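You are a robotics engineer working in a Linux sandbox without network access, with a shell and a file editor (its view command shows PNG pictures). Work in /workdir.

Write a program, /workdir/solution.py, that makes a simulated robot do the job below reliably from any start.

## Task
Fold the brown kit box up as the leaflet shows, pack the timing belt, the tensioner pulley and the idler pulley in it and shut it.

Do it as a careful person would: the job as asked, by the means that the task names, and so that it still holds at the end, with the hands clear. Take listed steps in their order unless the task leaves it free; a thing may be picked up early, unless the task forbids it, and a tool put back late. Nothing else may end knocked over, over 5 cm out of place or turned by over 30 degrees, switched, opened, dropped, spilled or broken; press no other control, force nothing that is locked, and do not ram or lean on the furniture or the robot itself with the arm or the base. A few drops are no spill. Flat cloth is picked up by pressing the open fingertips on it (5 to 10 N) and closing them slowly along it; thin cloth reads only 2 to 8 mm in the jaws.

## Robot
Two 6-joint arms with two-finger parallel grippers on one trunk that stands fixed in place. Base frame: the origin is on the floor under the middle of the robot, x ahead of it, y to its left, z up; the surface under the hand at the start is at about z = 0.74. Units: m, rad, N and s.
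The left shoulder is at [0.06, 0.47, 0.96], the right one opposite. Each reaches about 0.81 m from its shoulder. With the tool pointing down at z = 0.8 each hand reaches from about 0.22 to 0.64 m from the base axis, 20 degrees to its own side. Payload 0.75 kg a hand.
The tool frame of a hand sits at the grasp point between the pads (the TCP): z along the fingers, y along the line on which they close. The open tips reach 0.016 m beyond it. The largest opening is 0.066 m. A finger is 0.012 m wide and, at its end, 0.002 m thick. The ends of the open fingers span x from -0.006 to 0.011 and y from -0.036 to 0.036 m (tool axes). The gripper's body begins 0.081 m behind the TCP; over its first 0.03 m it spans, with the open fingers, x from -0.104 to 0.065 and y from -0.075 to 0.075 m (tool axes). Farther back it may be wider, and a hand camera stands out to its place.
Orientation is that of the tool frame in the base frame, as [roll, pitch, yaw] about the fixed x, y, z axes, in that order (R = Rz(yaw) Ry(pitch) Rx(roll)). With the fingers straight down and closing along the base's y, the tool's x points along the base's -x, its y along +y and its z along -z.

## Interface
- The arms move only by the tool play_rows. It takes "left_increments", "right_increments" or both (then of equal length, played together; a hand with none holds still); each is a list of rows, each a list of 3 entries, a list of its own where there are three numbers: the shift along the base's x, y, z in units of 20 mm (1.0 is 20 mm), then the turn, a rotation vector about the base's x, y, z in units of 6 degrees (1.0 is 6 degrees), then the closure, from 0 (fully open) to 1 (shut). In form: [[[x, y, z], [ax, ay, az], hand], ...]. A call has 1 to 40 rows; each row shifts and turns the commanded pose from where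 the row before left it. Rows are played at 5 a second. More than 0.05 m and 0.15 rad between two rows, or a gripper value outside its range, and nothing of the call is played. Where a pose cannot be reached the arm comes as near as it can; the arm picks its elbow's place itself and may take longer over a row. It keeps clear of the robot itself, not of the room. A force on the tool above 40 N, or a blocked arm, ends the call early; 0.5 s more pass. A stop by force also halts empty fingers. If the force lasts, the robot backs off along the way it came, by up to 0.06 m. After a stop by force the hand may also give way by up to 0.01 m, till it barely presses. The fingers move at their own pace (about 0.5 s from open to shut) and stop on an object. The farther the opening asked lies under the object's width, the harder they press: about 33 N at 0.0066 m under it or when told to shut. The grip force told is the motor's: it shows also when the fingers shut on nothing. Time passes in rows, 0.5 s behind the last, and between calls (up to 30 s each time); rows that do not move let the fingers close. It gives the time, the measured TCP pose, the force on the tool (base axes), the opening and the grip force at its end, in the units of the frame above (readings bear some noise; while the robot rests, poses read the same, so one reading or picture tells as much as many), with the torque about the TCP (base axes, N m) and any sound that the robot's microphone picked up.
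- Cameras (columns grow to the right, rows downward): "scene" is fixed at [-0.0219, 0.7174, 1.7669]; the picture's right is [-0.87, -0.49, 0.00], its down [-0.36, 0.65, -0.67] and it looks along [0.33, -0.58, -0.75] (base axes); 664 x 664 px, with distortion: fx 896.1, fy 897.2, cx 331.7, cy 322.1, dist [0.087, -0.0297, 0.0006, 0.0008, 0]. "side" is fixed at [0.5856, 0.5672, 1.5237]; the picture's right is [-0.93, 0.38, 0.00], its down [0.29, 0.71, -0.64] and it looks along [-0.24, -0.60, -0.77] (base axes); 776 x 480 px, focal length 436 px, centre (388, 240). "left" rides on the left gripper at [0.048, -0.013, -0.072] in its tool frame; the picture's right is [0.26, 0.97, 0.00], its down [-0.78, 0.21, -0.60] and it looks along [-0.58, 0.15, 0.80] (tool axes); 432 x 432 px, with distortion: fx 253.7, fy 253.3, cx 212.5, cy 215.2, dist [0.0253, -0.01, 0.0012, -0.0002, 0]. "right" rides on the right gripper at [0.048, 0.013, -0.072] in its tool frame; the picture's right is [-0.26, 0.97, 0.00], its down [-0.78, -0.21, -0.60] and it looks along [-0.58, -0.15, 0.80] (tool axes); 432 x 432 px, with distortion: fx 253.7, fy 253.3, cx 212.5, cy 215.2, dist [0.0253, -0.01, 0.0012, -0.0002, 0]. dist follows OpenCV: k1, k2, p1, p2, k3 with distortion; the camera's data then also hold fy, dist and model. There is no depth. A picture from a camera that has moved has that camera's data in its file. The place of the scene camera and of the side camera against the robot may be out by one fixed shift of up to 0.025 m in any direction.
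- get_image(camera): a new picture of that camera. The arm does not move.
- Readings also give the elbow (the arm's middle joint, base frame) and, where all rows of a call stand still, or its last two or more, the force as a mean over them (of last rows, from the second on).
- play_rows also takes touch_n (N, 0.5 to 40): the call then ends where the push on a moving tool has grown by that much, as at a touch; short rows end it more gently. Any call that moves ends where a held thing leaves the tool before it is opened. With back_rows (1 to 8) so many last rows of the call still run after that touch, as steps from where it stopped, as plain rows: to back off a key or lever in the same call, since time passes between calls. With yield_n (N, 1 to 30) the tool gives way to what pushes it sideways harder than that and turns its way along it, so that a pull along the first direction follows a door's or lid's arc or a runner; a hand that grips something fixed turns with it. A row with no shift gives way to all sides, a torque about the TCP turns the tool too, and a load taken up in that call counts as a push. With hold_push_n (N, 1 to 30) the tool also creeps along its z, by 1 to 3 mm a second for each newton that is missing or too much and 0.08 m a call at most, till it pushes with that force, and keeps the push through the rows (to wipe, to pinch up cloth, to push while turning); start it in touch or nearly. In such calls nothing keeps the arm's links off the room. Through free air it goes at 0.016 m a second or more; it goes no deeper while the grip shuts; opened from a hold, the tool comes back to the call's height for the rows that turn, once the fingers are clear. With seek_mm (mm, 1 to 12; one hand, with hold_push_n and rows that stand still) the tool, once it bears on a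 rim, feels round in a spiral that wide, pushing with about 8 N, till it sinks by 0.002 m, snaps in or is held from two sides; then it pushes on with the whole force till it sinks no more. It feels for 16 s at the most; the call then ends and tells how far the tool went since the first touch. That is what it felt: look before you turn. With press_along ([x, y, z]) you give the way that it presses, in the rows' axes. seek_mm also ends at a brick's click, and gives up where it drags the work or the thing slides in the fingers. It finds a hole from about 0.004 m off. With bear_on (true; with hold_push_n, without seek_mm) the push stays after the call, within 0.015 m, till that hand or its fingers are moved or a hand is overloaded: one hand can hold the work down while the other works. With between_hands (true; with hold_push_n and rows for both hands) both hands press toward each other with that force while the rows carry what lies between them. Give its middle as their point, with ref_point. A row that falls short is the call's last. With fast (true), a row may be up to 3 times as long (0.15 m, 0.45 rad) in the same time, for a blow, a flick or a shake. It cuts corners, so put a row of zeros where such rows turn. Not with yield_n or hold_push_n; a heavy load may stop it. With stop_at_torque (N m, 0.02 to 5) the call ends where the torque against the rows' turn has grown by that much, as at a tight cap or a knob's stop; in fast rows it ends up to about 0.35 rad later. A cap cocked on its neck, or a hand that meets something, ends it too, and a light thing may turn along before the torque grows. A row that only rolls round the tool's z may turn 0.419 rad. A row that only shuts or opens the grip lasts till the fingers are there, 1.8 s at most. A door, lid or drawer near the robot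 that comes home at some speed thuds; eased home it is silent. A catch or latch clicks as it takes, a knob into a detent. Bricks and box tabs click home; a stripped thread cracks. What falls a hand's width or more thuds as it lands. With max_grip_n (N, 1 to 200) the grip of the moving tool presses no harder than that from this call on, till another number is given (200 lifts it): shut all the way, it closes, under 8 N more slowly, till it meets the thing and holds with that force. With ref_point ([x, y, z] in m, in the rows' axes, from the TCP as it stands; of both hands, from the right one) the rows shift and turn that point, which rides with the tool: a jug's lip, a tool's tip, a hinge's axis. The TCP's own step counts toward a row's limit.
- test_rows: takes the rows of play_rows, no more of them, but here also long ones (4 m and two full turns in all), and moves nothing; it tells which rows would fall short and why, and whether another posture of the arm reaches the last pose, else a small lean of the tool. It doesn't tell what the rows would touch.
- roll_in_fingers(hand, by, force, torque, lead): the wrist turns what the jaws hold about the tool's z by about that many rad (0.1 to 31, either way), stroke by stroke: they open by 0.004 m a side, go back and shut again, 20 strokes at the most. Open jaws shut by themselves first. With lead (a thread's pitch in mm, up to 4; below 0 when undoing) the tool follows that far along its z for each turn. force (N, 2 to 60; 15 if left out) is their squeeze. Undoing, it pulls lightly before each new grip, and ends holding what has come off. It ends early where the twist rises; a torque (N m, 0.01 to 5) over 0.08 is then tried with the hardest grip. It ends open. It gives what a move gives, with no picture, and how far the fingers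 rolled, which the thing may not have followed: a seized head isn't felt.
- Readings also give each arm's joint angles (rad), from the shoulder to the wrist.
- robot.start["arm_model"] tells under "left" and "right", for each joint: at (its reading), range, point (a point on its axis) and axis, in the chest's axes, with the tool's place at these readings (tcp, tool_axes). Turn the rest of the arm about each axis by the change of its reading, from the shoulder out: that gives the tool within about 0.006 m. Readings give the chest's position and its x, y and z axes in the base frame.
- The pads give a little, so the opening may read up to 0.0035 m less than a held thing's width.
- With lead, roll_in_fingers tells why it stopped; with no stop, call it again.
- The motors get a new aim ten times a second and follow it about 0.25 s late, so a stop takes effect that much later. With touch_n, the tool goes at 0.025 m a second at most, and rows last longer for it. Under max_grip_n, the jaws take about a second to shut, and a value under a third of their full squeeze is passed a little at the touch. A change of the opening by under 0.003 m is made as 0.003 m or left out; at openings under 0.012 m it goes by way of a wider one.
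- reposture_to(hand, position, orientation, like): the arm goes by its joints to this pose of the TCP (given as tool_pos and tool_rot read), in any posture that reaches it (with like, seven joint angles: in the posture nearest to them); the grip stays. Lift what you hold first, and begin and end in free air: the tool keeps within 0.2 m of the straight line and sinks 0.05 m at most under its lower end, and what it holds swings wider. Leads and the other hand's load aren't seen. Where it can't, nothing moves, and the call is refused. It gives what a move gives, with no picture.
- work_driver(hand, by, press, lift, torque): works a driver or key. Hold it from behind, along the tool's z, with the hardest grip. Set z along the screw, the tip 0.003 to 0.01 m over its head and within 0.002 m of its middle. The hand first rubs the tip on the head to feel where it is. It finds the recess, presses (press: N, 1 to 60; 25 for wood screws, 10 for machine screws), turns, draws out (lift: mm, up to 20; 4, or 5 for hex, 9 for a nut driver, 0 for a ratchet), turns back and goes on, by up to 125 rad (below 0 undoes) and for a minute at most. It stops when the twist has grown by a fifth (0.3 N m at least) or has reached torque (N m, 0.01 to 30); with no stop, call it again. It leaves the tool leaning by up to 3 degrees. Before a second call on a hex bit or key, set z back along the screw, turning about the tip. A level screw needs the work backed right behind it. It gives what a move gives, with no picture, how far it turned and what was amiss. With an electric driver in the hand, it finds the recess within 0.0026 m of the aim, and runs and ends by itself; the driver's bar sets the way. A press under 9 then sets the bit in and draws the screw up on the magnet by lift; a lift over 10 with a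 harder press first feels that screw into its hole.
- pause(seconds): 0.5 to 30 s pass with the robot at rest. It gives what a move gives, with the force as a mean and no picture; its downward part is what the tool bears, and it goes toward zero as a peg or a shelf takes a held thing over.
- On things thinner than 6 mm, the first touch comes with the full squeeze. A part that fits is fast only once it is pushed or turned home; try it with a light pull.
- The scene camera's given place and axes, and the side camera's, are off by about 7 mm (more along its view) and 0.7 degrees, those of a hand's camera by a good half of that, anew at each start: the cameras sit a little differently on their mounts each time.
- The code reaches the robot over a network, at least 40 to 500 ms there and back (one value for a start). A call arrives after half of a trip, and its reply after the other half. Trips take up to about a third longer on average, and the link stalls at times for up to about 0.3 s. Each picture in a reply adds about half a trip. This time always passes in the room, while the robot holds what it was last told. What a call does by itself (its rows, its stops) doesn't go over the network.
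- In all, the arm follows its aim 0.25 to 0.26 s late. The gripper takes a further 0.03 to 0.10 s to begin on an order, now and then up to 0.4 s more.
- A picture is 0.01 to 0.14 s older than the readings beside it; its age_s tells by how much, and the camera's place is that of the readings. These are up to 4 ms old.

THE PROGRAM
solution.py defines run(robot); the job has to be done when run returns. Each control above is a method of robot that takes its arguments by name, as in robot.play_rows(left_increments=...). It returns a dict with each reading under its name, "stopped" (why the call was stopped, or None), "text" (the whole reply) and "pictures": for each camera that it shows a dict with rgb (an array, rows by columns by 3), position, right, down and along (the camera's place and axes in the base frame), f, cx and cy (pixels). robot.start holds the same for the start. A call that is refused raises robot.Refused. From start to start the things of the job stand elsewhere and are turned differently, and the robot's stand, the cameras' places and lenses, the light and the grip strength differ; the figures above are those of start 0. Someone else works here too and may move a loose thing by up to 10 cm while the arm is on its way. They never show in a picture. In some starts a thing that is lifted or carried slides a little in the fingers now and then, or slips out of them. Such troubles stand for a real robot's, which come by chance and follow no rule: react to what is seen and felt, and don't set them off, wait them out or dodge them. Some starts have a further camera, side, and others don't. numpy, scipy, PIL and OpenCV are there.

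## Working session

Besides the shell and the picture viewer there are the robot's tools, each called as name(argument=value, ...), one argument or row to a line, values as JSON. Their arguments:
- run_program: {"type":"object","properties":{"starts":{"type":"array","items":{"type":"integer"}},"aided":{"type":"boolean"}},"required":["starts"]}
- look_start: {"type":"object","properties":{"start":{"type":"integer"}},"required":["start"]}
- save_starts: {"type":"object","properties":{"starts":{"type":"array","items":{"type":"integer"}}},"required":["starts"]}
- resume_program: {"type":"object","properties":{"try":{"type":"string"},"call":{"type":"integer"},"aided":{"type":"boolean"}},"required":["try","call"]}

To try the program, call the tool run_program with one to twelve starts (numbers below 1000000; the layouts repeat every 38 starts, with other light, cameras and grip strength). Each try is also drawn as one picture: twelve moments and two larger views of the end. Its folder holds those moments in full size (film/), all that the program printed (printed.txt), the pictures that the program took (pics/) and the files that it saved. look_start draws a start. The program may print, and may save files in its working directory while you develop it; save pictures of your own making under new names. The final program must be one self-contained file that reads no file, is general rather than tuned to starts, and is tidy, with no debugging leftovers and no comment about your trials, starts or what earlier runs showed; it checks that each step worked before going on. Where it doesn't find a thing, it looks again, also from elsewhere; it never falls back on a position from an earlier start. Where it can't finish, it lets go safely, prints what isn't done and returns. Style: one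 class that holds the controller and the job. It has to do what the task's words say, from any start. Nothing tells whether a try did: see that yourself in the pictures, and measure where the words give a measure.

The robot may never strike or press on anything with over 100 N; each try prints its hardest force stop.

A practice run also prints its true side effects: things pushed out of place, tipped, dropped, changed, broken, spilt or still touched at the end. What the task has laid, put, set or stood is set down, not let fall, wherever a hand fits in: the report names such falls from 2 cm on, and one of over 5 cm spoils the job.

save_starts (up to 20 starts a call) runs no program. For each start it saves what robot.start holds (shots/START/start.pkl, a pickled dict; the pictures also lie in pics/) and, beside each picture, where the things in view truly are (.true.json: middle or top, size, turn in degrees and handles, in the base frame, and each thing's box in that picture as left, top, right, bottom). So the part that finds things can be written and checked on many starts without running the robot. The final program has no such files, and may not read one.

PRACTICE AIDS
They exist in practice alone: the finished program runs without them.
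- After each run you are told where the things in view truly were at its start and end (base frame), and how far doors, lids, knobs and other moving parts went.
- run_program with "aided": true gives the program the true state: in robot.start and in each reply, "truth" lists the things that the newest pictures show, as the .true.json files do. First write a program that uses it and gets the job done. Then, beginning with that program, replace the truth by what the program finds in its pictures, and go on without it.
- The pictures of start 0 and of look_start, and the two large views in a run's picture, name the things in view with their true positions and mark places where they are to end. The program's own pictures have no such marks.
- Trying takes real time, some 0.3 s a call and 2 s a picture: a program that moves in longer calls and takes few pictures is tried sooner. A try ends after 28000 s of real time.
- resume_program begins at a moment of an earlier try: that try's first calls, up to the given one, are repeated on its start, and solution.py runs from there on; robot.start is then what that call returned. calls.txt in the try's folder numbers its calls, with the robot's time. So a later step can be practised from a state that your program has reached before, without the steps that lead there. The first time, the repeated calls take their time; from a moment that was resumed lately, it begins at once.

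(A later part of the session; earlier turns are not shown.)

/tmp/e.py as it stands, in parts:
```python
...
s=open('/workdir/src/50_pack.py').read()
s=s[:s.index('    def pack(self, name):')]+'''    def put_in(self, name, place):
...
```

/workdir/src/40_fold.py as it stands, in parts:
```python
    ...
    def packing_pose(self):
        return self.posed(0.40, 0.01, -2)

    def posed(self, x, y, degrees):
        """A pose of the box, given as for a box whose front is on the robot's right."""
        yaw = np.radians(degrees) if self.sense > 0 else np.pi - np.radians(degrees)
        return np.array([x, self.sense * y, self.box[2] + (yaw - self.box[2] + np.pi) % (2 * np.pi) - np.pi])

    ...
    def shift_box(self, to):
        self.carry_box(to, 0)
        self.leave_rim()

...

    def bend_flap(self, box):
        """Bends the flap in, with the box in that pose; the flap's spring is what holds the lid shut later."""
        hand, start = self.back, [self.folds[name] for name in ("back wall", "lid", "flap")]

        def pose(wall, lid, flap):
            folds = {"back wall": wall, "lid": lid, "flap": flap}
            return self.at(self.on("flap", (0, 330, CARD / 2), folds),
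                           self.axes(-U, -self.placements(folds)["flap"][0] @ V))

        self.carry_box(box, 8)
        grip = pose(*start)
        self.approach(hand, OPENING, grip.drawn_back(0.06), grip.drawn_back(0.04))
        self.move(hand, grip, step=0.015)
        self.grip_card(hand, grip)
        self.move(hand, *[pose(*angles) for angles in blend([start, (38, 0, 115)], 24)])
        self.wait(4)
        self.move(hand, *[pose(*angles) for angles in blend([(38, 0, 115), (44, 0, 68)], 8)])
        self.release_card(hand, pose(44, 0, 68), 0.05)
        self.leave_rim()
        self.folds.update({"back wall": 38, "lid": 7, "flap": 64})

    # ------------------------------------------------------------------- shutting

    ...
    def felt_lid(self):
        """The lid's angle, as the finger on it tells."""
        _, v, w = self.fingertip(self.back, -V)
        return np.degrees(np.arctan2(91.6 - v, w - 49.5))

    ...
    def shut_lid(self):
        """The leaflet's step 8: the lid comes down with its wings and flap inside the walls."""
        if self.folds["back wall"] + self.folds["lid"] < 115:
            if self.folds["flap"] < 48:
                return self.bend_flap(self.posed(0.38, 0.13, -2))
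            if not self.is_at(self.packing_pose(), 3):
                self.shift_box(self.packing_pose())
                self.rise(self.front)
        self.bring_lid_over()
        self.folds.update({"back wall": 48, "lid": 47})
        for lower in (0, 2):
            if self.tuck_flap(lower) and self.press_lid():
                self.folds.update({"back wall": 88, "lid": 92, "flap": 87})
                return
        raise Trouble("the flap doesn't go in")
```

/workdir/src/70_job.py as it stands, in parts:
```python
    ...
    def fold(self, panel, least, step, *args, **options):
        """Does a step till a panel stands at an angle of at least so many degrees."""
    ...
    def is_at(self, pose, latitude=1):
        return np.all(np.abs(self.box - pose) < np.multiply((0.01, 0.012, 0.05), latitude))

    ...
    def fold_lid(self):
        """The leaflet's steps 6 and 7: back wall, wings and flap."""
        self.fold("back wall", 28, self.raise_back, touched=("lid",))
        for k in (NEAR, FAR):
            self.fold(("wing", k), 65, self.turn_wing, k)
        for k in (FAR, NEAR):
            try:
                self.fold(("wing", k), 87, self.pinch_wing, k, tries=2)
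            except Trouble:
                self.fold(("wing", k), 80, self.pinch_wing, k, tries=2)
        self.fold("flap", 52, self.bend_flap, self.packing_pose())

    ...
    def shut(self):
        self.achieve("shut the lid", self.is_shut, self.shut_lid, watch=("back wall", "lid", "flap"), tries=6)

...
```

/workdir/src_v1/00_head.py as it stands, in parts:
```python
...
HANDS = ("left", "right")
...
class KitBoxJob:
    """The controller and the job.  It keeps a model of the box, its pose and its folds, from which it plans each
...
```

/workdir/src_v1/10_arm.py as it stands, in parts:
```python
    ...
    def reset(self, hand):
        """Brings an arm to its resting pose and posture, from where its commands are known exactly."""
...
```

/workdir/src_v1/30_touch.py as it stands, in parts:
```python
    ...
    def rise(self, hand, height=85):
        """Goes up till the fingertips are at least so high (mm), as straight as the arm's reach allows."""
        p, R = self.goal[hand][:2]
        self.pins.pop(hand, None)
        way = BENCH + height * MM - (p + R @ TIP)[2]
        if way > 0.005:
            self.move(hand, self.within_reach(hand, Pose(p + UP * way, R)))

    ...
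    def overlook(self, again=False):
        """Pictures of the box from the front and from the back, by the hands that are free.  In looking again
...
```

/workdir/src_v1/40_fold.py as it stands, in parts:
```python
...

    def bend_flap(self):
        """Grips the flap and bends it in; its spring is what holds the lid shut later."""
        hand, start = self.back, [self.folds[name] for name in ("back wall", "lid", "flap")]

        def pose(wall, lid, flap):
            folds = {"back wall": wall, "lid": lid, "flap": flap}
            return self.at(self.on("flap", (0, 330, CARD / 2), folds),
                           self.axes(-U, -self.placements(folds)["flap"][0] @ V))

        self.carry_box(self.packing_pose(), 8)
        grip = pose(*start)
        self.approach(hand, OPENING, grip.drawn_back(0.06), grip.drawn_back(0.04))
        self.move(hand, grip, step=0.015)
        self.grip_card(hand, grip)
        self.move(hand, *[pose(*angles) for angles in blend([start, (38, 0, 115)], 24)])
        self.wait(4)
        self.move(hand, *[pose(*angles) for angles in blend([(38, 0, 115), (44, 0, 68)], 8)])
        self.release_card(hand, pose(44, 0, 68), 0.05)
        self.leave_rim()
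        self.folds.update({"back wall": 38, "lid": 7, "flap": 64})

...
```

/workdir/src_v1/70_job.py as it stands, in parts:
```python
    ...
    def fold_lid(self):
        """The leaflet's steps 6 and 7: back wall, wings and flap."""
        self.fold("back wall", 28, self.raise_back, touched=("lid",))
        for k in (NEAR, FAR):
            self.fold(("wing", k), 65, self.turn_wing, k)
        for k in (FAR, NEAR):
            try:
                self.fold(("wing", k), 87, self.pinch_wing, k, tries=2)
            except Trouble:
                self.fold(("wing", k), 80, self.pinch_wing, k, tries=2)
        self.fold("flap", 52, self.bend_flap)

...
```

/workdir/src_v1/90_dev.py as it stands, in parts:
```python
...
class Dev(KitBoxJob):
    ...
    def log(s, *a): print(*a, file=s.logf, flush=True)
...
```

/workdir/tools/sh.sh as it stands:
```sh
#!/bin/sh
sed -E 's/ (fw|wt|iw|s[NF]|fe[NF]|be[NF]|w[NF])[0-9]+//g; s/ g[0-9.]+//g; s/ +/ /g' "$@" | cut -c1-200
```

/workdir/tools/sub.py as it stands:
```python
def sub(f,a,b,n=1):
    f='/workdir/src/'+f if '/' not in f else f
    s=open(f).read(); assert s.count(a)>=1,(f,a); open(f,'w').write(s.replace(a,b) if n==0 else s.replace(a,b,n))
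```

```bash
cd /workdir; tools/sh.sh runs/096*/log.txt | head -70
```

```text
 >> taken
 seen [ 3 -10 0] bw48 lid56 flap13(16) [-1 1
1 shut_lid t=1308
 .take_rim:1091 F[ -0.4 -89.4 60.6] e[-0.4 -1.2 0.6] F[1 1 2] | box [-1 1] -1 bw50 lid53 flap16
 .take_rim:1092 F[ 0.4 -88. 20.2] e[0.3 0.3 0.2] F[1 0 1] | box [-1 1] -1 bw50 lid53 flap16
 .take_rim:1093 F[ 0.4 -88.1 19.7] e[ 0.4 0.2 -0.3] F[2 1 4] | box [-1 0] -1 bw50 lid53 flap16
 .carry_box:1106 F[ 1.8 -90.2 20.3] e[ 1.8 -2.2 0.3] F[-2 -5 6] | box [ 2 -2] -2 bw50 lid53 flap16
 .bend_flap:1206 B[ 1.6 55.9 256. ] e[ 1.6 -0.3 -0.2] F[ 8 -7 2] | box [ 3 -3] -2 bw50 lid53 flap16
 .bend_flap:1207 B[ 0.7 74.3 221.4] e[0.7 0. 0.8] F[ 5 -7 0] | box [ 3 -3] -2 bw50 lid53 flap16
 .bend_flap:1208 B[ 0.6 74.7 221.2] e[0.6 0.4 0.6] F[ 5 -4 1] | box [ 3 -3] -2 bw49 lid53 flap14
 .bend_flap:1209 B[ -0.6 246.3 144.9] e[-0.8 -3.9 -0.4] F[ 0 -2 3] | box [ 1 -2] -1 bw20 lid24 flap107
 .bend_flap:1211 B[ -0.6 239.2 170.4] e[-0.7 -4.8 -0.7] F[ 6 -5 0] | box [ 1 -2] -1 bw27 lid23 flap62
 .bend_flap:1212 B[ -2. 224.3 217.1] e[-2.1 -1.1 -0.4] F[-1 0 -3] | box [ 0 -2] -1 bw31 lid28 flap44
 .leave_rim:1098 F[ 0.5 -89.6 20.3] e[ 0.5 -1.5 0.3] F[-2 -4 1] | box [ 0 -2] -1 bw31 lid33 flap47
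 seen [ 0 -4 -1] bw31 lid34 flap46 [0 1
 seen [0 1 0] bw30 lid36 flap36(47) [0 1
 .take_rim:1091 F[ -2.8 -89.2 59.3] e[-2.7 -0.9 -0.7] F[-4 -7 0] | box [0 1] -0 bw31 lid34 flap47
 .take_rim:1092 F[ 2.3 -85.5 22.1] e[2.2 2.5 2.1] F[1 1 1] | box [0 1] -0 bw31 flap47
 .take_rim:1093 F[ 1.9 -87.4 18.9] e[ 1.9 0.8 -1.1] F[-4 -9 1] | box [0 0] -0 bw31 flap47
 .carry_box:1106 F[ 1. -91.2 18.9] e[ 1. -3.1 -1.1] F[3 3 8] | box [ 1 -3] -1 bw31 flap47
 .bend_flap:1206 B[ 0.7 189.8 240.2] e[ 0.6 -2.2 0.5] F[2 0 2] | box [ 1 -3] -1 bw31 lid34 flap47
 .bend_flap:1207 B[ 0.6 201.1 199.7] e[ 0.6 0.8 -0.8] F[1 0 3] | box [ 1 -3] -1 bw31 lid34 flap47
 .bend_flap:1208 B[ 0.2 202.5 198.6] e[ 0.3 2.1 -2. ] F[-1 1 2] | box [ 1 -3] -1 bw28 lid36 flap39
 .bend_flap:1209 B[ -0.6 247.4 141.4] e[-0.7 -2.8 -3.8] F[-2 1 0] | box [ 1 -3] -1 bw19 lid22 flap109
 .bend_flap:1211 B[ -0.4 241.5 169. ] e[-0.4 -2.5 -2.1] F[ 5 -4 0] | box [ 0 -2] -1 bw25 lid23 flap63
 .bend_flap:1212 B[ -0.3 225.5 213.9] e[-0.3 0.2 -3.7] F[ 0 1 -3] | box [-1 -2] -1 bw31 lid27 flap45
 .leave_rim:1098 F[ 0.8 -90.2 19. ] e[ 0.8 -2.1 -1. ] F[-3 -7 0] | box [-1 -2] -1 bw30 lid32 flap50
 seen [-1 -2 -1] bw29 lid33 flap49 [0 0
 seen [0 0 0] bw29 lid33 flap50 [0 0
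 .take_rim:1091 F[ -2.4 -87.2 59.6] e[-2.4 0.9 -0.4] F[-2 -3 1] | box [0 0] -0 bw30 lid32 flap50
 .take_rim:1092 F[ 1.6 -88.5 21.5] e[ 1.6 -0.5 1.5] F[0 2 1] | box [0 0] -0 bw30 flap50
 .take_rim:1093 F[ 1.5 -89.5 17.7] e[ 1.5 -1.5 -2.3] F[3 6 4] | box [ 0 -2] -0 bw30 flap50
 .carry_box:1106 F[ -0.7 -89.6 17.7] e[-0.7 -1.4 -2.3] F[-4 -6 -1] | box [-3 -1] -1 bw30 lid33 flap50
 .leave_rim:1098 F[ -0.2 -89. 18.3] e[-0.2 -0.8 -1.6] F[-3 -4 1] | box [-2 -1] -1 bw30 lid33 flap50
 .bring_lid_over:1245 F[ -2.1 -106.4 31.5] e[-2. -1.5 -0.7] F[-3 -3 1] | box [-2 -1] -1 bw30 lid33 flap50
 .bring_lid_over:1246 F[ 0.6 -95.6 30.9] e[ 0.5 -0.7 -1.2] F[-3 -3 2] | box [-2 -1] -1 bw30 lid33 flap50
 .bring_lid_over:1247 B[ -1.1 135.5 11.1] e[-1. 2.4 0.6] F[-5 2 3] | box [-2 -1] -1 bw33 lid39
 .bring_lid_over:1248 B[27.3 97.5 56. ] e[26.6 29.5 -1.6] F[-2 18 1] | box [ 16 -13] -6 bw91 lid47 flap50
 .bring_lid_over:1249 F[ 4.6 -140.5 32.8] e[ 4.5 -0.6 0.6] F[ 3 2 -5] | box [ 1 -35] -1 bw78 lid56
 .tuck_flap:1261 B[ 1.2 60.7 59.6] e[ 1.2 -5.4 4.2] F[-5 5 5] | box [ 1 -35] -1 bw79 lid60 flap50
 .tuck_flap:1263 B[ 1.6 59.6 59.4] e[ 1.6 -5.9 5. ] F[-6 5 3] | box [ 1 -35] -1 bw80 lid60 flap50
 .tuck_flap:1269 F[ 0.2 -104.1 108.3] e[ 0.2 -0.7 -0.5] F[-4 -4 1] | box [ 1 -35] -1 bw81 lid61 flap50
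 .tuck_flap:1272 F[ 2.7 -70.7 94.9] e[2.7 1.6 1.1] F[-5 -7 1] B[ 2.3 58.3 61.3] e[ 2.3 -7.2 6.8] F[-5 8 8] | box [ 2 -36] -1 bw84 lid53 flap97
 .tuck_flap:1277 F[ 3.8 -70.5 93.8] e[3.7 2.4 2.7] F[ 1 -3 1] B[ 3.1 57.7 62. ] e[ 3.1 -7.1 8.4] F[-6 8 6] | box [ 2 -36] -1 bw85 lid52 flap99
 .tuck_flap:1277 F[ 3.8 -73.8 89.7] e[ 3.7 -0.5 -0.2] F[ 0 -3 1] B[ 3. 56.5 61.9] e[ 2.9 -7.8 9.2] F[-6 9 7] | box [ 2 -36] -1 bw86 lid53 flap99
 .tuck_flap:1277 F[ 4.2 -73.8 87.6] e[4. 0.2 1.3] F[ 1 -1 2] B[ 3.1 55.9 62.8] e[ 3. -7.8 11. ] F[-8 9 9] | box [ 2 -36] -1 bw87 lid52 flap102
 .tuck_flap:1277 F[ 4.1 -74.9 85.5] e[ 4. -0.6 0.2] F[ 0 -3 0] B[ 3.6 54.2 63.2] e[ 3.4 -9. 12.4] F[-7 10 11] | box [ 3 -37] -1 bw89 lid50 flap104
 .tuck_flap:1277 F[ 4.4 -76. 82. ] e[ 4.3 -1.2 -0.5] F[ 0 -3 1] B[ 3.9 52.7 63.5] e[ 3.6 -9.9 13.7] F[-8 11 11] | box [ 3 -37] -1 bw90 lid50 flap107
 .tuck_flap:1277 F[ 6. -77.8 78.8] e[ 5.9 -2.4 -0.5] F[ 2 -3 0] B[ 5.2 51.4 64.1] e[ 4.9 -10.8 15.3] F[-7 11 11] | box [ 4 -38] -1 bw90 lid51 flap108
 .tuck_flap:1277 F[ 6. -79.1 75.4] e[ 5.9 -3.3 -2.1] F[ 0 -3 0] B[ 5.4 51.1 63.9] e[ 5.1 -10.6 16.2] F[-9 12 13] | box [ 5 -38] -1 bw90 lid52 flap109
 .tuck_flap:1277 F[ 6.9 -79.7 73.5] e[ 6.7 -3.6 -2.1] F[ 1 -4 -1] B[ 6.7 50.1 64.5] e[ 6.4 -11.2 17.9] F[-8 12 14] | box [ 5 -39] -1 bw90 lid53 flap111
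 .tuck_flap:1277 F[ 7.3 -80.4 72. ] e[ 7.1 -3.9 -2.2] F[ 1 -3 -1] B[ 7.1 49.8 65.1] e[ 6.7 -11.1 19.6] F[-9 12 15] | box [ 6 -40] -1 bw90 lid53 flap111
 .tuck_flap:1277 F[ 8. -81.3 70.8] e[ 7.8 -4.6 -2.6] F[ 2 -2 -1] B[ 8. 49. 65.7] e[ 7.6 -11.6 21.4] F[-8 12 16] | box [ 7 -40] -1 bw90 lid54 flap112
 .tuck_flap:1277 F[ 8.3 -81.8 70.4] e[ 8.1 -4.8 -2. ] F[ 2 -3 -1] B[ 8.7 48.1 66.5] e[ 8.2 -12.2 23.3] F[-8 11 18] | box [ 7 -41] -1 bw90 lid54 flap113
 .tuck_flap:1277 F[ 8.8 -83.1 67.8] e[ 8.6 -5.8 -3.7] F[ 0 -3 -1] B[ 9.7 46. 66. ] e[ 9.1 -14.1 25. ] F[-8 12 19] | box [ 8 -43] -2 bw90 lid55 flap115
 .tuck_flap:1277 F[ 8.6 -83.4 64.7] e[ 8.4 -5.7 -5. ] F[-1 -3 0] B[10.3 43. 63.4] e[ 9.7 -16.9 24.5] F[ 0 3 16] | box [ 9 -45] -2 bw90 lid58 flap125
 .tuck_flap:1277 F[ 8.5 -82.8 63.2] e[ 8.3 -4.1 -1.7] F[ 1 -4 -1] B[10.1 42.2 58.6] e[ 9.5 -17.8 21.9] F[ 2 2 15] | box [ 9 -45] -2 bw89 lid67 flap141
 .tuck_flap:1279 F[ 6.6 -123.3 64.9] e[ 6.4 -3.7 -4. ] F[ 5 1 -6] | box [ 9 -45] -2 bw89 lid67 flap82
 .tuck_flap:1261 B[ 4.2 63.8 54.9] e[ 4.3 -2.2 -0.5] F[-2 4 2] | box [ 8 -44] -2 bw76 lid59 flap74
 .tuck_flap:1263 B[ 4.1 62.4 55.4] e[ 4.1 -3.1 1. ] F[-2 3 3] | box [ 8 -44] -2 bw78 lid59 flap74
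 .tuck_flap:1269 F[ -0.2 -105.3 99.8] e[-0.2 1.9 -0.2] F[-4 -2 1] | box [ 8 -44] -2 bw78 lid59 flap74
 .tuck_flap:1272 F[ 2.8 -72.1 87.8] e[2.7 2. 2.9] F[-4 -5 2] B[ 2.7 59.5 56.2] e[ 2.7 -6.1 1.9] F[-4 6 2] | box [ 8 -44] -2 bw80 lid57 flap80
 .tuck_flap:1277 F[ 3.7 -72.6 80.3] e[3.6 2.8 2.4] F[1 1 2] B[ 2.4 58.2 56.7] e[ 2.3 -6.8 3.2] F[-4 4 3] | box [ 8 -44] -2 bw81 lid57 flap80
 .tuck_flap:1277 F[ 3.1 -73.3 78.3] e[3. 2.4 2. ] F[0 0 2] B[ 2.2 57.3 57.8] e[ 2.1 -7. 5.2] F[-6 6 2] | box [ 8 -44] -2 bw81 lid58 flap75
 .tuck_flap:1277 F[ 4.3 -74.4 77.8] e[4.1 1.3 1.8] F[0 0 2] B[ 2.6 55.4 59. ] e[ 2.5 -8.4 7.4] F[-6 9 4] | box [ 9 -44] -2 bw84 lid55 flap76
 .tuck_flap:1277 F[ 4.2 -74.9 76.8] e[4.1 1.1 2.3] F[ 0 -2 3] B[ 2.7 54.7 59.9] e[ 2.5 -8.6 9.1] F[-7 8 6] | box [ 9 -44] -2 bw85 lid54 flap78
 .tuck_flap:1277 F[ 4.3 -75.4 76.4] e[4.2 0.7 2.4] F[-1 0 1] B[ 2.8 52.6 61.2] e[ 2.7 -10.1 11.4] F[-8 8 7] | box [ 9 -44] -2 bw89 lid50 flap82
 .tuck_flap:1277 F[ 4.2 -76.5 74.6] e[ 4.1 -0.1 1.6] F[ 0 -2 1] B[ 3. 51.6 61.5] e[ 2.8 -10.6 12.7] F[-7 8 11] | box [ 9 -44] -2 bw90 lid49 flap83
 .tuck_flap:1277 F[ 5.5 -77.7 73.1] e[ 5.3 -1. 1.7] F[ 1 -1 0] B[ 4.3 50.4 62.5] e[ 4. -11.3 14.8] F[-7 9 10] | box [ 10 -46] -2 bw90 lid49 flap84
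 .tuck_flap:1277 F[ 6.1 -79. 71.7] e[ 5.9 -2. 1.2] F[ 2 -2 0] B[ 5.2 49.8 63.1] e[ 5. -11.5 16.5] F[-9 10 12] | box [ 10 -46] -2 bw90 lid49 flap85
```

```bash
cd /workdir && PYTHONPATH=tools python3 - <<'E'
from sub import sub
f='src/40_fold.py'
t=open(f).read(); o=open('src_v1/40_fold.py').read()
m='    # ------------------------------------------------------------------- shutting'
t=t[:t.index('    def bend_flap(self, box):')]+o[o.index('    def bend_flap(self):'):o.index(m)]+t[t.index(m):]
open(f,'w').write(t)
sub(f,'''        if self.folds["back wall"] + self.folds["lid"] < 115:
            if self.folds["flap"] < 48:
                return self.bend_flap(self.posed(0.38, 0.13, -2))
            if not self.is_at(self.packing_pose(), 3):
                self.shift_box(self.packing_pose())
                self.rise(self.front)
''','''        if not self.is_at(self.packing_pose(), 3) and self.folds["back wall"] + self.folds["lid"] < 112:
            self.shift_box(self.packing_pose())
            self.rise(self.front)
''')
sub('src/70_job.py','self.fold("flap", 52, self.bend_flap, self.packing_pose())','self.fold("flap", 52, self.bend_flap)')
sub('src/70_job.py','"flap"), tries=6)','"flap"), tries=4)')
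E
diff -r src_v1 src; cat > /tmp/exp_blk.py <<'E'

_tuck = KitBoxJob.tuck_flap; SPOIL = [-16]
def tuck(s, lower):
    went = _tuck(s, SPOIL.pop() if SPOIL else lower); s.log('WENT', went, s.felt_lid()); return went
KitBoxJob.tuck_flap = tuck
def experiment(s):
    for h in HANDS: s.reset(h)
    s.overlook(); s.shut()
E
./mk.py from=083_start1008:x exp=/tmp/exp_blk.py
```

```text
diff -r src_v1/40_fold.py src/40_fold.py
406,407c406,408
<     def tuck_flap(self):
<         """Holds the flap in with one finger while the other hand lowers the lid, till the flap is behind the wall."""
---
>     def tuck_flap(self, lower):
>         """Holds the flap in with one finger, so many mm lower than usual, while the other hand brings the lid
>         down; tells whether the flap went behind the front wall."""
411c412,413
<             spot = self.on("flap", (0, 337.6, -1), {"back wall": 90, "lid": lid, "flap": flap})
---
>             distance = np.interp(flap, (55, 106), (26, np.interp(lid, (70, 78), (29, 25)))) + lower
>             spot = self.on("flap", (0, 312.6 + distance, -1), {"back wall": 90, "lid": lid, "flap": flap})
414,416c416,421
<         self.move(back, *map(self.lid_pose, (63, 66, 69, 72, 74)))
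<         lid = min(self.felt_lid() + 1, 80)
<         if lid < 63:
---
>         self.move(back, *map(self.lid_pose, (63, 66)))
>         for start in range(68, 77, 2):
>             self.move(back, self.lid_pose(start))
>             if self.felt_lid() > 64:
>                 break
>         else:
417a423
>         lid = min(self.felt_lid() + 1, 80)
422,423c428,429
<                           back: [self.lid_pose(74, 3 + push) for _, push in keys]})
<         for aim in range(76, 97, 2):
---
>                           back: [self.lid_pose(start, 3 + push) for _, push in keys]})
>         for aim in range(start + 2, 97, 2):
427c433,435
<         self.move(front, pose(lid, 102, 0).shifted(0.002 * UP - 0.015 * along))
---
>         went = self.felt_lid() > 79
>         self.move(front, pose(lid, 102, 0).shifted(0.004 * UP - (0.015 if went else 0.04) * along))
>         return went
455c463
<         if not self.is_at(self.packing_pose(), 3) and self.folds["back wall"] + self.folds["lid"] < 105:
---
>         if not self.is_at(self.packing_pose(), 3) and self.folds["back wall"] + self.folds["lid"] < 112:
460,462c468,469
<         for _ in range(3):
<             self.tuck_flap()
<             if self.press_lid():
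---
>         for lower in (0, 2):
>             if self.tuck_flap(lower) and self.press_lid():
diff -r src_v1/70_job.py src/70_job.py
99c99
<         self.achieve("shut the lid", self.is_shut, self.shut_lid, watch=("back wall", "lid", "flap"))
---
>         self.achieve("shut the lid", self.is_shut, self.shut_lid, watch=("back wall", "lid", "flap"), tries=4)
resume 083_start1008 []
```

resume_program(
  try="083_start1008",
  call=506,
  aided=true,
)

```text
start 1008: the program ran to its end; ended at 1413 s after 102 calls; force stops 0; side effects: none; picture: runs/097_start1008/film.png
truly, at the start (base frame, m): brown kit box middle [0.397, 0.009, 0.741], turned 24.0 degrees; timing belt middle [0.632, 0.473, 0.751], turned -92.0 degrees; brown kit box inside top [0.396, 0.01, 0.743], turned 24.0 degrees; tensioner pulley middle [0.557, -0.3, 0.751], turned -161.0 degrees; idler pulley middle [0.369, -0.287, 0.751], turned -12.0 degrees; brown kit box left front ear middle [0.334, -0.147, 0.741], turned to -0.0 degrees (shut 90.0, open 0.0); brown kit box inner wall middle [0.466, -0.147, 0.741], turned to 0.0 degrees (shut 90.0, open 0.0); brown kit box wall top middle [0.455, -0.122, 0.741], turned to -0.0 degrees (shut 90.0, open 0.0); brown kit box front wall middle [0.444, -0.097, 0.741], turned to -0.0 degrees (shut 90.0, open 0.0); brown kit box back wall middle [0.35, 0.115, 0.741], turned to -0.0 degrees (shut 90.0, open 0.0); brown kit box lid middle [0.305, 0.216, 0.741], turned to -0.0 degrees (shut 90.0, open 0.0); brown kit box left side middle [0.287, -0.04, 0.741], turned to 0.0 degrees (shut 90.0, open 0.0); brown kit box left back ear middle [0.24, 0.065, 0.741], turned to 0.0 degrees (shut 90.0, open 0.0); brown kit box left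 lid wing middle [0.203, 0.174, 0.741], turned to 0.0 degrees (shut 90.0, open 0.0); brown kit box right back ear middle [0.461, 0.163, 0.741], turned to 0.0 degrees (shut 90.0, open 0.0); brown kit box right lid wing middle [0.405, 0.263, 0.741], turned to 0.0 degrees (shut 90.0, open 0.0)
truly, at the end (base frame, m): brown kit box wall top middle [0.404, -0.109, 0.79], turned to 83.1 degrees (shut 90.0, open 0.0); brown kit box front wall middle [0.404, -0.112, 0.766], turned to 89.4 degrees (shut 90.0, open 0.0); brown kit box inner wall middle [0.405, -0.105, 0.767], turned to 96.0 degrees (shut 90.0, open 0.0); brown kit box lid flap middle [0.405, -0.1, 0.765], turned to 85.5 degrees (shut 90.0, open 0.0); brown kit box lid middle [0.411, -0.013, 0.787], turned to 94.2 degrees (shut 90.0, open 0.0); brown kit box left lid wing middle [0.32, -0.009, 0.768], turned to 93.2 degrees (shut 90.0, open 0.0); brown kit box left side middle [0.315, -0.013, 0.766], turned to 90.1 degrees (shut 90.0, open 0.0); brown kit box right lid wing middle [0.502, -0.022, 0.768], turned to 91.6 degrees (shut 90.0, open 0.0); brown kit box right side middle [0.507, -0.027, 0.766], turned to 89.5 degrees (shut 90.0, open 0.0); brown kit box back wall middle [0.417, 0.072, 0.766], turned to 87.5 degrees (shut 90.0, open 0.0); box leaflet middle [0.71, 0.061, 0.873], turned -90.0 degrees
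truly, parts that move: brown kit box left front ear turns from 90 (shut) to 0 (open) degrees: -0 at the start, -0 to 89.8 on the way, 89.6 at the end; brown kit box inner wall turns from 90 (shut) to 0 (open) degrees: 0 at the start, 0 to 97.3 on the way, 96 at the end; brown kit box wall top turns from 90 (shut) to 0 (open) degrees: -0 at the start, -0 to 83.1 on the way, 83.1 at the end; brown kit box front wall turns from 90 (shut) to 0 (open) degrees: -0 at the start, -0 to 90.3 on the way, 89.4 at the end; brown kit box back wall turns from 90 (shut) to 0 (open) degrees: -0 at the start, -0 to 90.6 on the way, 87.5 at the end; brown kit box lid turns from 90 (shut) to 0 (open) degrees: -0 at the start, -0 to 94.3 on the way, 94.2 at the end; brown kit box left side turns from 90 (shut) to 0 (open) degrees: 0 at the start, 0 to 90.2 on the way, 90.1 at the end; brown kit box left back ear turns from 90 (shut) to 0 (open) degrees: 0 at the start, 0 to 90.1 on the way, 89.4 at the end
steps 1
```

```bash
cd /workdir; tools/sh.sh runs/097*/log.txt | sed -E 's/ e\[[^]]*\]//g' | tail -n +8 | head -60
```

```text
 .tuck_flap:1261 B[ 1.2 65.8 60.4] F[-4 5 3] | box [ 0 -1] -1 bw90 lid61 flap64
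 .tuck_flap:1263 B[ 1.3 64.7 58.6] F[-4 5 4] | box [ 0 -1] -1 bw90 lid63 flap64
 .tuck_flap:1263 B[ 1.6 64.3 57. ] F[-5 6 3] | box [ 0 -1] -1 bw90 lid66 flap64
 .tuck_flap:1269 F[ -0.2 -90.2 115.8] F[-4 -4 1] | box [ 0 -1] -1 bw90 lid66 flap64
 .tuck_flap:1272 F[ 4.8 -72.9 108.2] F[ -7 -11 5] B[ 2.3 66. 55.6] F[-4 11 3] | box [ 1 -2] -0 bw86 lid73 flap72
 .tuck_flap:1277 F[ 6.1 -74.5 101. ] F[ 1 -2 4] B[ 2.9 66.7 55. ] F[-4 8 3] | box [ 2 -1] -0 bw86 lid76 flap74
 .tuck_flap:1277 F[ 6. -75.9 97.9] F[ 1 -2 4] B[ 2.8 65.6 54. ] F[-5 9 3] | box [ 2 -1] -0 bw86 lid76 flap73
 .tuck_flap:1277 F[ 6. -77.7 91.1] F[ 1 -2 4] B[ 2.8 65.4 52.9] F[-5 8 2] | box [ 2 -1] -0 bw86 lid79 flap73
 .tuck_flap:1277 F[ 6. -78.8 87. ] F[ 1 -2 3] B[ 3. 64.5 52.2] F[-4 8 3] | box [ 2 -1] -0 bw86 lid80 flap72
 .tuck_flap:1277 F[ 6.1 -80.8 82.6] F[ 0 -3 4] B[ 3. 63.6 51. ] F[-5 9 0] | box [ 2 -1] -0 bw87 lid80 flap72
 .tuck_flap:1277 F[ 6. -82.3 76.2] F[ 1 -2 3] B[ 2.8 63.2 50.5] F[-5 8 0] | box [ 2 -1] -0 bw88 lid82 flap69
 .tuck_flap:1277 F[ 6.1 -83.6 72.1] F[ 0 -2 4] B[ 2.9 62.6 49.5] F[-5 8 1] | box [ 2 -1] -0 bw88 lid83 flap65
 .tuck_flap:1277 F[ 6.4 -83.8 71.2] F[ 1 -3 3] B[ 2.5 61.7 49.1] F[-6 9 2] | box [ 2 -1] -0 bw89 lid83 flap64
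 .tuck_flap:1279 F[ 2.3 -95.8 72.3] F[ 3 3 -4] | box [ 1 -4] -0 bw90 lid81 flap64
WENT True 80.50488348153371
 .press_lid:1291 F[ 1. -61.2 63.5] F[-1 0 4] | box [ 1 -4] -0 bw90 lid85 flap50
 .press_lid:1295 F[ 1.8 -60.2 57.5] F[-2 -1 9] | box [ 1 -4] -0 bw90 lid87 flap28
 .press_lid:1297 F[ 1.9 -59.8 55.8] F[-2 -1 11] | box [ 1 -4] -0 bw90 lid88 flap16
 .press_lid:1297 F[ 1.9 -60.1 54.7] F[-3 -3 10] | box [ 1 -4] -0 bw90 lid88 flap11
 .press_lid:1297 F[ 1.9 -60.2 54.5] F[ 0 -1 13] | box [ 1 -4] -0 bw90 lid88 flap9
 .press_lid:1297 F[ 1.9 -60.3 54.4] F[ 0 2 18] | box [ 1 -4] -0 bw90 lid88 flap9
 .press_lid:1301 B[ 3. 94.1 78.8] F[ 5 -4 -2] | box [ 1 -4] -0 bw90 lid88 flap7
 .press_lid:1302 F[ 1.4 -62.1 68.8] F[ 0 1 -3] | box [ 1 -4] -0 bw89 lid84 flap24
 seen [ 1 -5 0] bw49 lid53 flap26 [0 1
 seen [0 0 0] bw49 lid54 flap25 [-1 1
 .bring_lid_over:1245 F[ -1.2 -103.6 33. ] F[-3 -2 3] | box [-1 1] -1 bw50 lid53 flap28
 .bring_lid_over:1246 F[ 0.8 -95.3 30.8] F[-4 -2 3] | box [-1 1] -1 bw50 lid53 flap28
 .bring_lid_over:1247 B[ -4.2 126.4 22.3] F[-4 2 3] | box [-1 1] -1 bw50 lid53
 .bring_lid_over:1248 B[ 2.6 67.6 58.8] F[-1 2 -4] | box [ 0 -3] -1 bw88 lid62 flap28
 .bring_lid_over:1249 F[ 3.7 -139.8 30.4] F[ 4 3 -4] | box [ 0 -3] -1 bw88 lid62 flap28
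 .tuck_flap:1261 B[ 3.1 65.2 58.3] F[-4 5 3] | box [ 0 -3] -1 bw88 lid65 flap28
 .tuck_flap:1263 B[ 2.9 64.3 56.9] F[-5 6 2] | box [ 0 -3] -1 bw89 lid67 flap28
 .tuck_flap:1269 F[ -0.9 -104.7 105.5] F[-4 -3 2] | box [ 0 -3] -1 bw89 lid67 flap28
 .tuck_flap:1272 F[ 7.1 -78.9 89.6] F[-3 -8 0] B[ 7.8 62.4 62.6] F[-5 11 9] | box [ 5 -6] 0 bw90 lid59 flap92
 .tuck_flap:1277 F[ 7.3 -79.3 92.4] F[ 2 -5 -8] B[ 9.5 60.6 64.4] F[-6 11 11] | box [ 7 -9] -1 bw90 lid58 flap94
 .tuck_flap:1277 F[ 7.5 -79. 92.9] F[ 2 -5 -6] B[10. 60.2 65.8] F[-8 10 14] | box [ 8 -10] -1 bw90 lid57 flap96
 .tuck_flap:1277 F[ 7.5 -78.8 93.5] F[ 4 -4 -7] B[10.9 59.4 67. ] F[-8 13 12] | box [ 8 -11] -1 bw90 lid57 flap98
 .tuck_flap:1277 F[ 7.8 -78.8 93.5] F[ 3 -5 -3] B[11.4 58.6 67.8] F[-7 13 14] | box [ 9 -13] -1 bw90 lid57 flap100
 .tuck_flap:1277 F[ 7.8 -79.1 93.2] F[ 3 -2 -3] B[12.2 57.5 68.7] F[-7 13 15] | box [ 9 -14] -2 bw90 lid57 flap101
 .tuck_flap:1277 F[ 8.4 -81.2 89.6] F[-1 -4 -3] B[12.8 56.3 68.8] F[-7 12 15] | box [ 10 -15] -2 bw90 lid58 flap101
 .tuck_flap:1277 F[ 8.8 -82.2 87.1] F[ 1 -4 -2] B[12.8 55.3 68.5] F[-6 12 16] | box [ 10 -16] -2 bw90 lid59 flap102
 .tuck_flap:1277 F[ 8.6 -82.9 83.4] F[ 2 -4 -3] B[13.1 54.8 68.3] F[-8 13 16] | box [ 10 -16] -2 bw90 lid60 flap103
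 .tuck_flap:1277 F[ 9.1 -84.2 80. ] F[ 1 -3 -4] B[13.9 53.7 68.4] F[-7 13 17] | box [ 10 -17] -2 bw90 lid61 flap104
 .tuck_flap:1277 F[ 8.9 -84.5 76.5] F[ 3 -3 -3] B[13.9 52.9 68.3] F[-8 13 17] | box [ 11 -17] -2 bw90 lid62 flap105
 .tuck_flap:1277 F[ 9.1 -84.8 73.9] F[ 3 -3 -4] B[14.5 51.5 68.6] F[-7 13 18] | box [ 11 -19] -2 bw91 lid63 flap107
 .tuck_flap:1277 F[ 9.3 -85.4 72.1] F[ 3 -2 -5] B[16. 47. 67.7] F[-1 7 19] | box [ 12 -23] -3 bw90 lid64 flap113
 .tuck_flap:1277 F[ 8.5 -85.8 67.7] F[ 1 -3 -3] B[16. 44.8 65. ] F[ 2 4 18] | box [ 12 -24] -3 bw90 lid66 flap116
 .tuck_flap:1277 F[ 8.2 -85. 64.3] F[ 2 -2 -2] B[15.7 44.1 62.6] F[ 2 0 16] | box [ 12 -24] -3 bw90 lid68 flap121
 .tuck_flap:1279 F[ 3.3 -119.1 72.5] F[ 4 3 -3] | box [ 10 -22] -3 bw87 lid89 flap89
WENT False 86.04494110163152
 .tuck_flap:1261 B[-1. 63.3 53.2] F[-4 3 0] | box [ 10 -22] -3 bw87 lid93 flap87
 .tuck_flap:1263 B[ 0.9 62.5 55. ] F[-5 4 0] | box [ 10 -22] -3 bw87 lid93 flap87
 .tuck_flap:1269 F[ -0.6 -107.1 99.5] F[-3 -3 2] | box [ 10 -22] -3 bw87 lid93 flap87
 .tuck_flap:1272 F[ -0.6 -68.8 87.9] F[-4 -3 2] B[-0.6 55.8 58.1] F[-5 4 2] | box [ 10 -22] -3 bw87 lid93 flap87
 .tuck_flap:1277 F[ 1.2 -72.2 82.5] F[1 1 2] B[ 0.9 56. 57.8] F[-4 4 1] | box [ 10 -22] -3 bw87 lid93 flap87
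 .tuck_flap:1277 F[ 0.7 -73. 80. ] F[1 1 2] B[-0. 55. 56.4] F[-5 4 2] | box [ 10 -22] -3 bw87 lid93 flap87
 .tuck_flap:1277 F[ 0.8 -73.5 75. ] F[0 1 2] B[ 1.2 55.3 56.2] F[-5 5 1] | box [ 10 -22] -3 bw87 lid93 flap87
 .tuck_flap:1277 F[ 0.8 -73.9 72.5] F[0 1 2] B[ 0.4 54.1 55. ] F[-5 4 1] | box [ 10 -22] -3 bw87 lid93 flap87
 .tuck_flap:1277 F[ 1.3 -75.2 67.6] F[0 0 2] B[ 0.5 53.7 54.7] F[-6 5 0] | box [ 10 -22] -3 bw87 lid93 flap87
 .tuck_flap:1277 F[ 1.4 -76. 64.5] F[0 1 2] B[ 0.4 52.5 53. ] F[-4 5 2] | box [ 10 -22] -3 bw87 lid93 flap87
```

```bash
cd /workdir && ls && cat mk.py && wc -l src/*.py && cat src/70_job.py
```

```text
exp
final_v1.py
mk.py
mk.sh
old
pics
runs
shots
solution.py
src
src_v1
start0
tools
v
#!/usr/bin/env python3
"""mk.py final | [from=RUN:TAG] [exp=FILE] [CHEAT=True] [STOP=n]"""
import sys,glob,pickle,zlib,base64
src=''.join(open(f).read() for f in sorted(glob.glob('/workdir/src/[0-8]*.py')))
if sys.argv[1:]==['final']:
    src+=open('/workdir/src/99_run.py').read()
else:
    src+=open('/workdir/src/90_dev.py').read()
    for a in sys.argv[1:]:
        k,v=a.split('=')
        if k=='exp': src+=open(v).read()
        elif k=='from':
            r,tag=v.split(':'); r=glob.glob(f'/workdir/runs/{r}*')[0]
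            t,st=pickle.load(open(f'{r}/state_{tag}.pkl','rb'))
            src+='\nSTATE=%r\n'%base64.b64encode(zlib.compress(pickle.dumps(st)))
            L=[l.split() for l in open(f'{r}/calls.txt')]
            print('resume',r.split('/')[-1],[l[0] for l in L if l[3]=='pause' and abs(float(l[1])-t)<0.15])
        else: src+=f'\n{k}={v}\n'
open('/workdir/solution.py','w').write(src); compile(src,'solution.py','exec')
  184 src/00_head.py
  166 src/10_arm.py
  218 src/20_cam.py
   82 src/25_track.py
   69 src/27_items.py
  126 src/30_touch.py
  472 src/40_fold.py
  159 src/50_pack.py
  113 src/70_job.py
  109 src/90_dev.py
    4 src/99_run.py
 1702 total

    # -------------------------------------------------------------------- the job

    def achieve(self, aim, done, step, *args, watch=(), touched=(), tries=3):
        """Does a step and looks at the box, till that shows the step done or, with nothing to show, it ran through."""
        for _ in range(tries):
            former, through = dict(self.folds), True
            try:
                step(*args)
            except self.mishaps as trouble:
                print(f"Trouble on the way to {aim}: {trouble}.")
                self.let_go()
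                through = False
            expected, pictures = dict(self.folds), self.overlook()
            self.fit_box(pictures, former, watch, touched)
            if watch and not done():
                self.folds = expected
                self.fit_box(pictures[:-len(self.fixed)] + self.overlook(again=True), former, watch, touched)
            if done() if done else through:
                return
        raise Trouble(f"could not {aim}")

    def fold(self, panel, least, step, *args, **options):
        """Does a step till a panel stands at an angle of at least so many degrees."""
        def attempt():
            if self.folds["front wall"] < 8 and not self.is_at(self.bench_pose(), 3):
                self.place_blank()
            step(*args)

        name = panel if isinstance(panel, str) else ("near " if panel[1] == NEAR else "far ") + panel[0]
        self.achieve(f"fold the {name}", lambda: self.folds[panel] >= least, attempt, watch=(panel,), **options)

    def is_at(self, pose, latitude=1):
        return np.all(np.abs(self.box - pose) < np.multiply((0.01, 0.012, 0.05), latitude))

    def is_rolled(self):
        return self.folds["front wall"] > 82 and self.folds["wall top"] + self.folds["inner wall"] > 140

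    def is_shut(self):
        return self.folds["back wall"] > 82 and self.folds["back wall"] + self.folds["lid"] > 176

    def place_blank(self):
        if not self.is_at(self.bench_pose()):
            gains = iter((1, 1.2, 1.6, 2, 2, 2, 2, 2))
            self.achieve("slide the blank into place", lambda: self.is_at(self.bench_pose()),
                         lambda: self.slide_blank(next(gains)), tries=8)

    def lay_out(self):
        """Makes room on the bench, brings the blank within reach of both hands and calibrates them on it."""
        for hand in HANDS:
            self.reset(hand)
        self.achieve("find the blank", None, self.survey, 0.19)
        self.achieve("clear the bench", None, self.clear_bench, tries=10)
        self.place_blank()
        self.achieve("measure the blank", None, self.survey, 0.10)

    def fold_tray(self):
        """The leaflet's steps 2 to 5: sides, ears, front wall, and the inner wall with its tabs."""
        for k in (NEAR, FAR):
            ears = ("front ear", k), ("back ear", k)
            self.fold(ears[0], 14, self.pick_up_ear, k, tries=6)
            self.fold(("side", k), 14, self.lift_side, k, touched=ears[:1])
            self.fold(("side", k), 76, self.sweep_side, k, touched=ears)
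        for k in (FAR, NEAR):
            self.fold(("front ear", k), 68, self.turn_ear, k)
        for k in (FAR, NEAR):
            self.fold(("back ear", k), 68, self.sweep_ear, k)
        self.fold("front wall", 8, self.lift_front)
        self.achieve("lock the front wall", lambda: self.clicks >= 2, self.lock_front,
                     watch=("front wall", "wall top", "inner wall"), tries=4)
        self.locked.update(ROLLED)
        self.folds.update(ROLLED)

    def fold_lid(self):
        """The leaflet's steps 6 and 7: back wall, wings and flap."""
        self.fold("back wall", 28, self.raise_back, touched=("lid",))
        for k in (NEAR, FAR):
            self.fold(("wing", k), 65, self.turn_wing, k)
        for k in (FAR, NEAR):
            try:
                self.fold(("wing", k), 87, self.pinch_wing, k, tries=2)
            except Trouble:
                self.fold(("wing", k), 80, self.pinch_wing, k, tries=2)
        self.fold("flap", 52, self.bend_flap)

    def pack_missing(self):
        for name in PARTS:
            if name not in self.packed:
                self.achieve(f"pack the {name}", lambda: name in self.packed, self.pack, name,
                             touched=("back wall", "lid"), tries=12)

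    def fill(self):
        """Packs the parts, and once more any that a last look into the box doesn't show there."""
        self.pack_missing()
        self.achieve("look into the box", None, self.count_parts)
        self.pack_missing()

    def shut(self):
        self.achieve("shut the lid", self.is_shut, self.shut_lid, watch=("back wall", "lid", "flap"), tries=4)

    def work(self):
        """Does the whole job, or lets go and tells what is left."""
        stages = [("laying the blank out", self.lay_out), ("folding the sides, ears and front wall", self.fold_tray),
                  ("folding the back wall, wings and flap", self.fold_lid), ("packing the parts", self.fill),
                  ("shutting the lid", self.shut)]
        for done, (_, stage) in enumerate(stages):
            try:
                stage()
            except self.mishaps as trouble:
                self.let_go()
                print(f"Gave up: {trouble}. Not done: {'; '.join(name for name, _ in stages[done:])}.")
                return
        print("The box is folded, packed and shut.")
```

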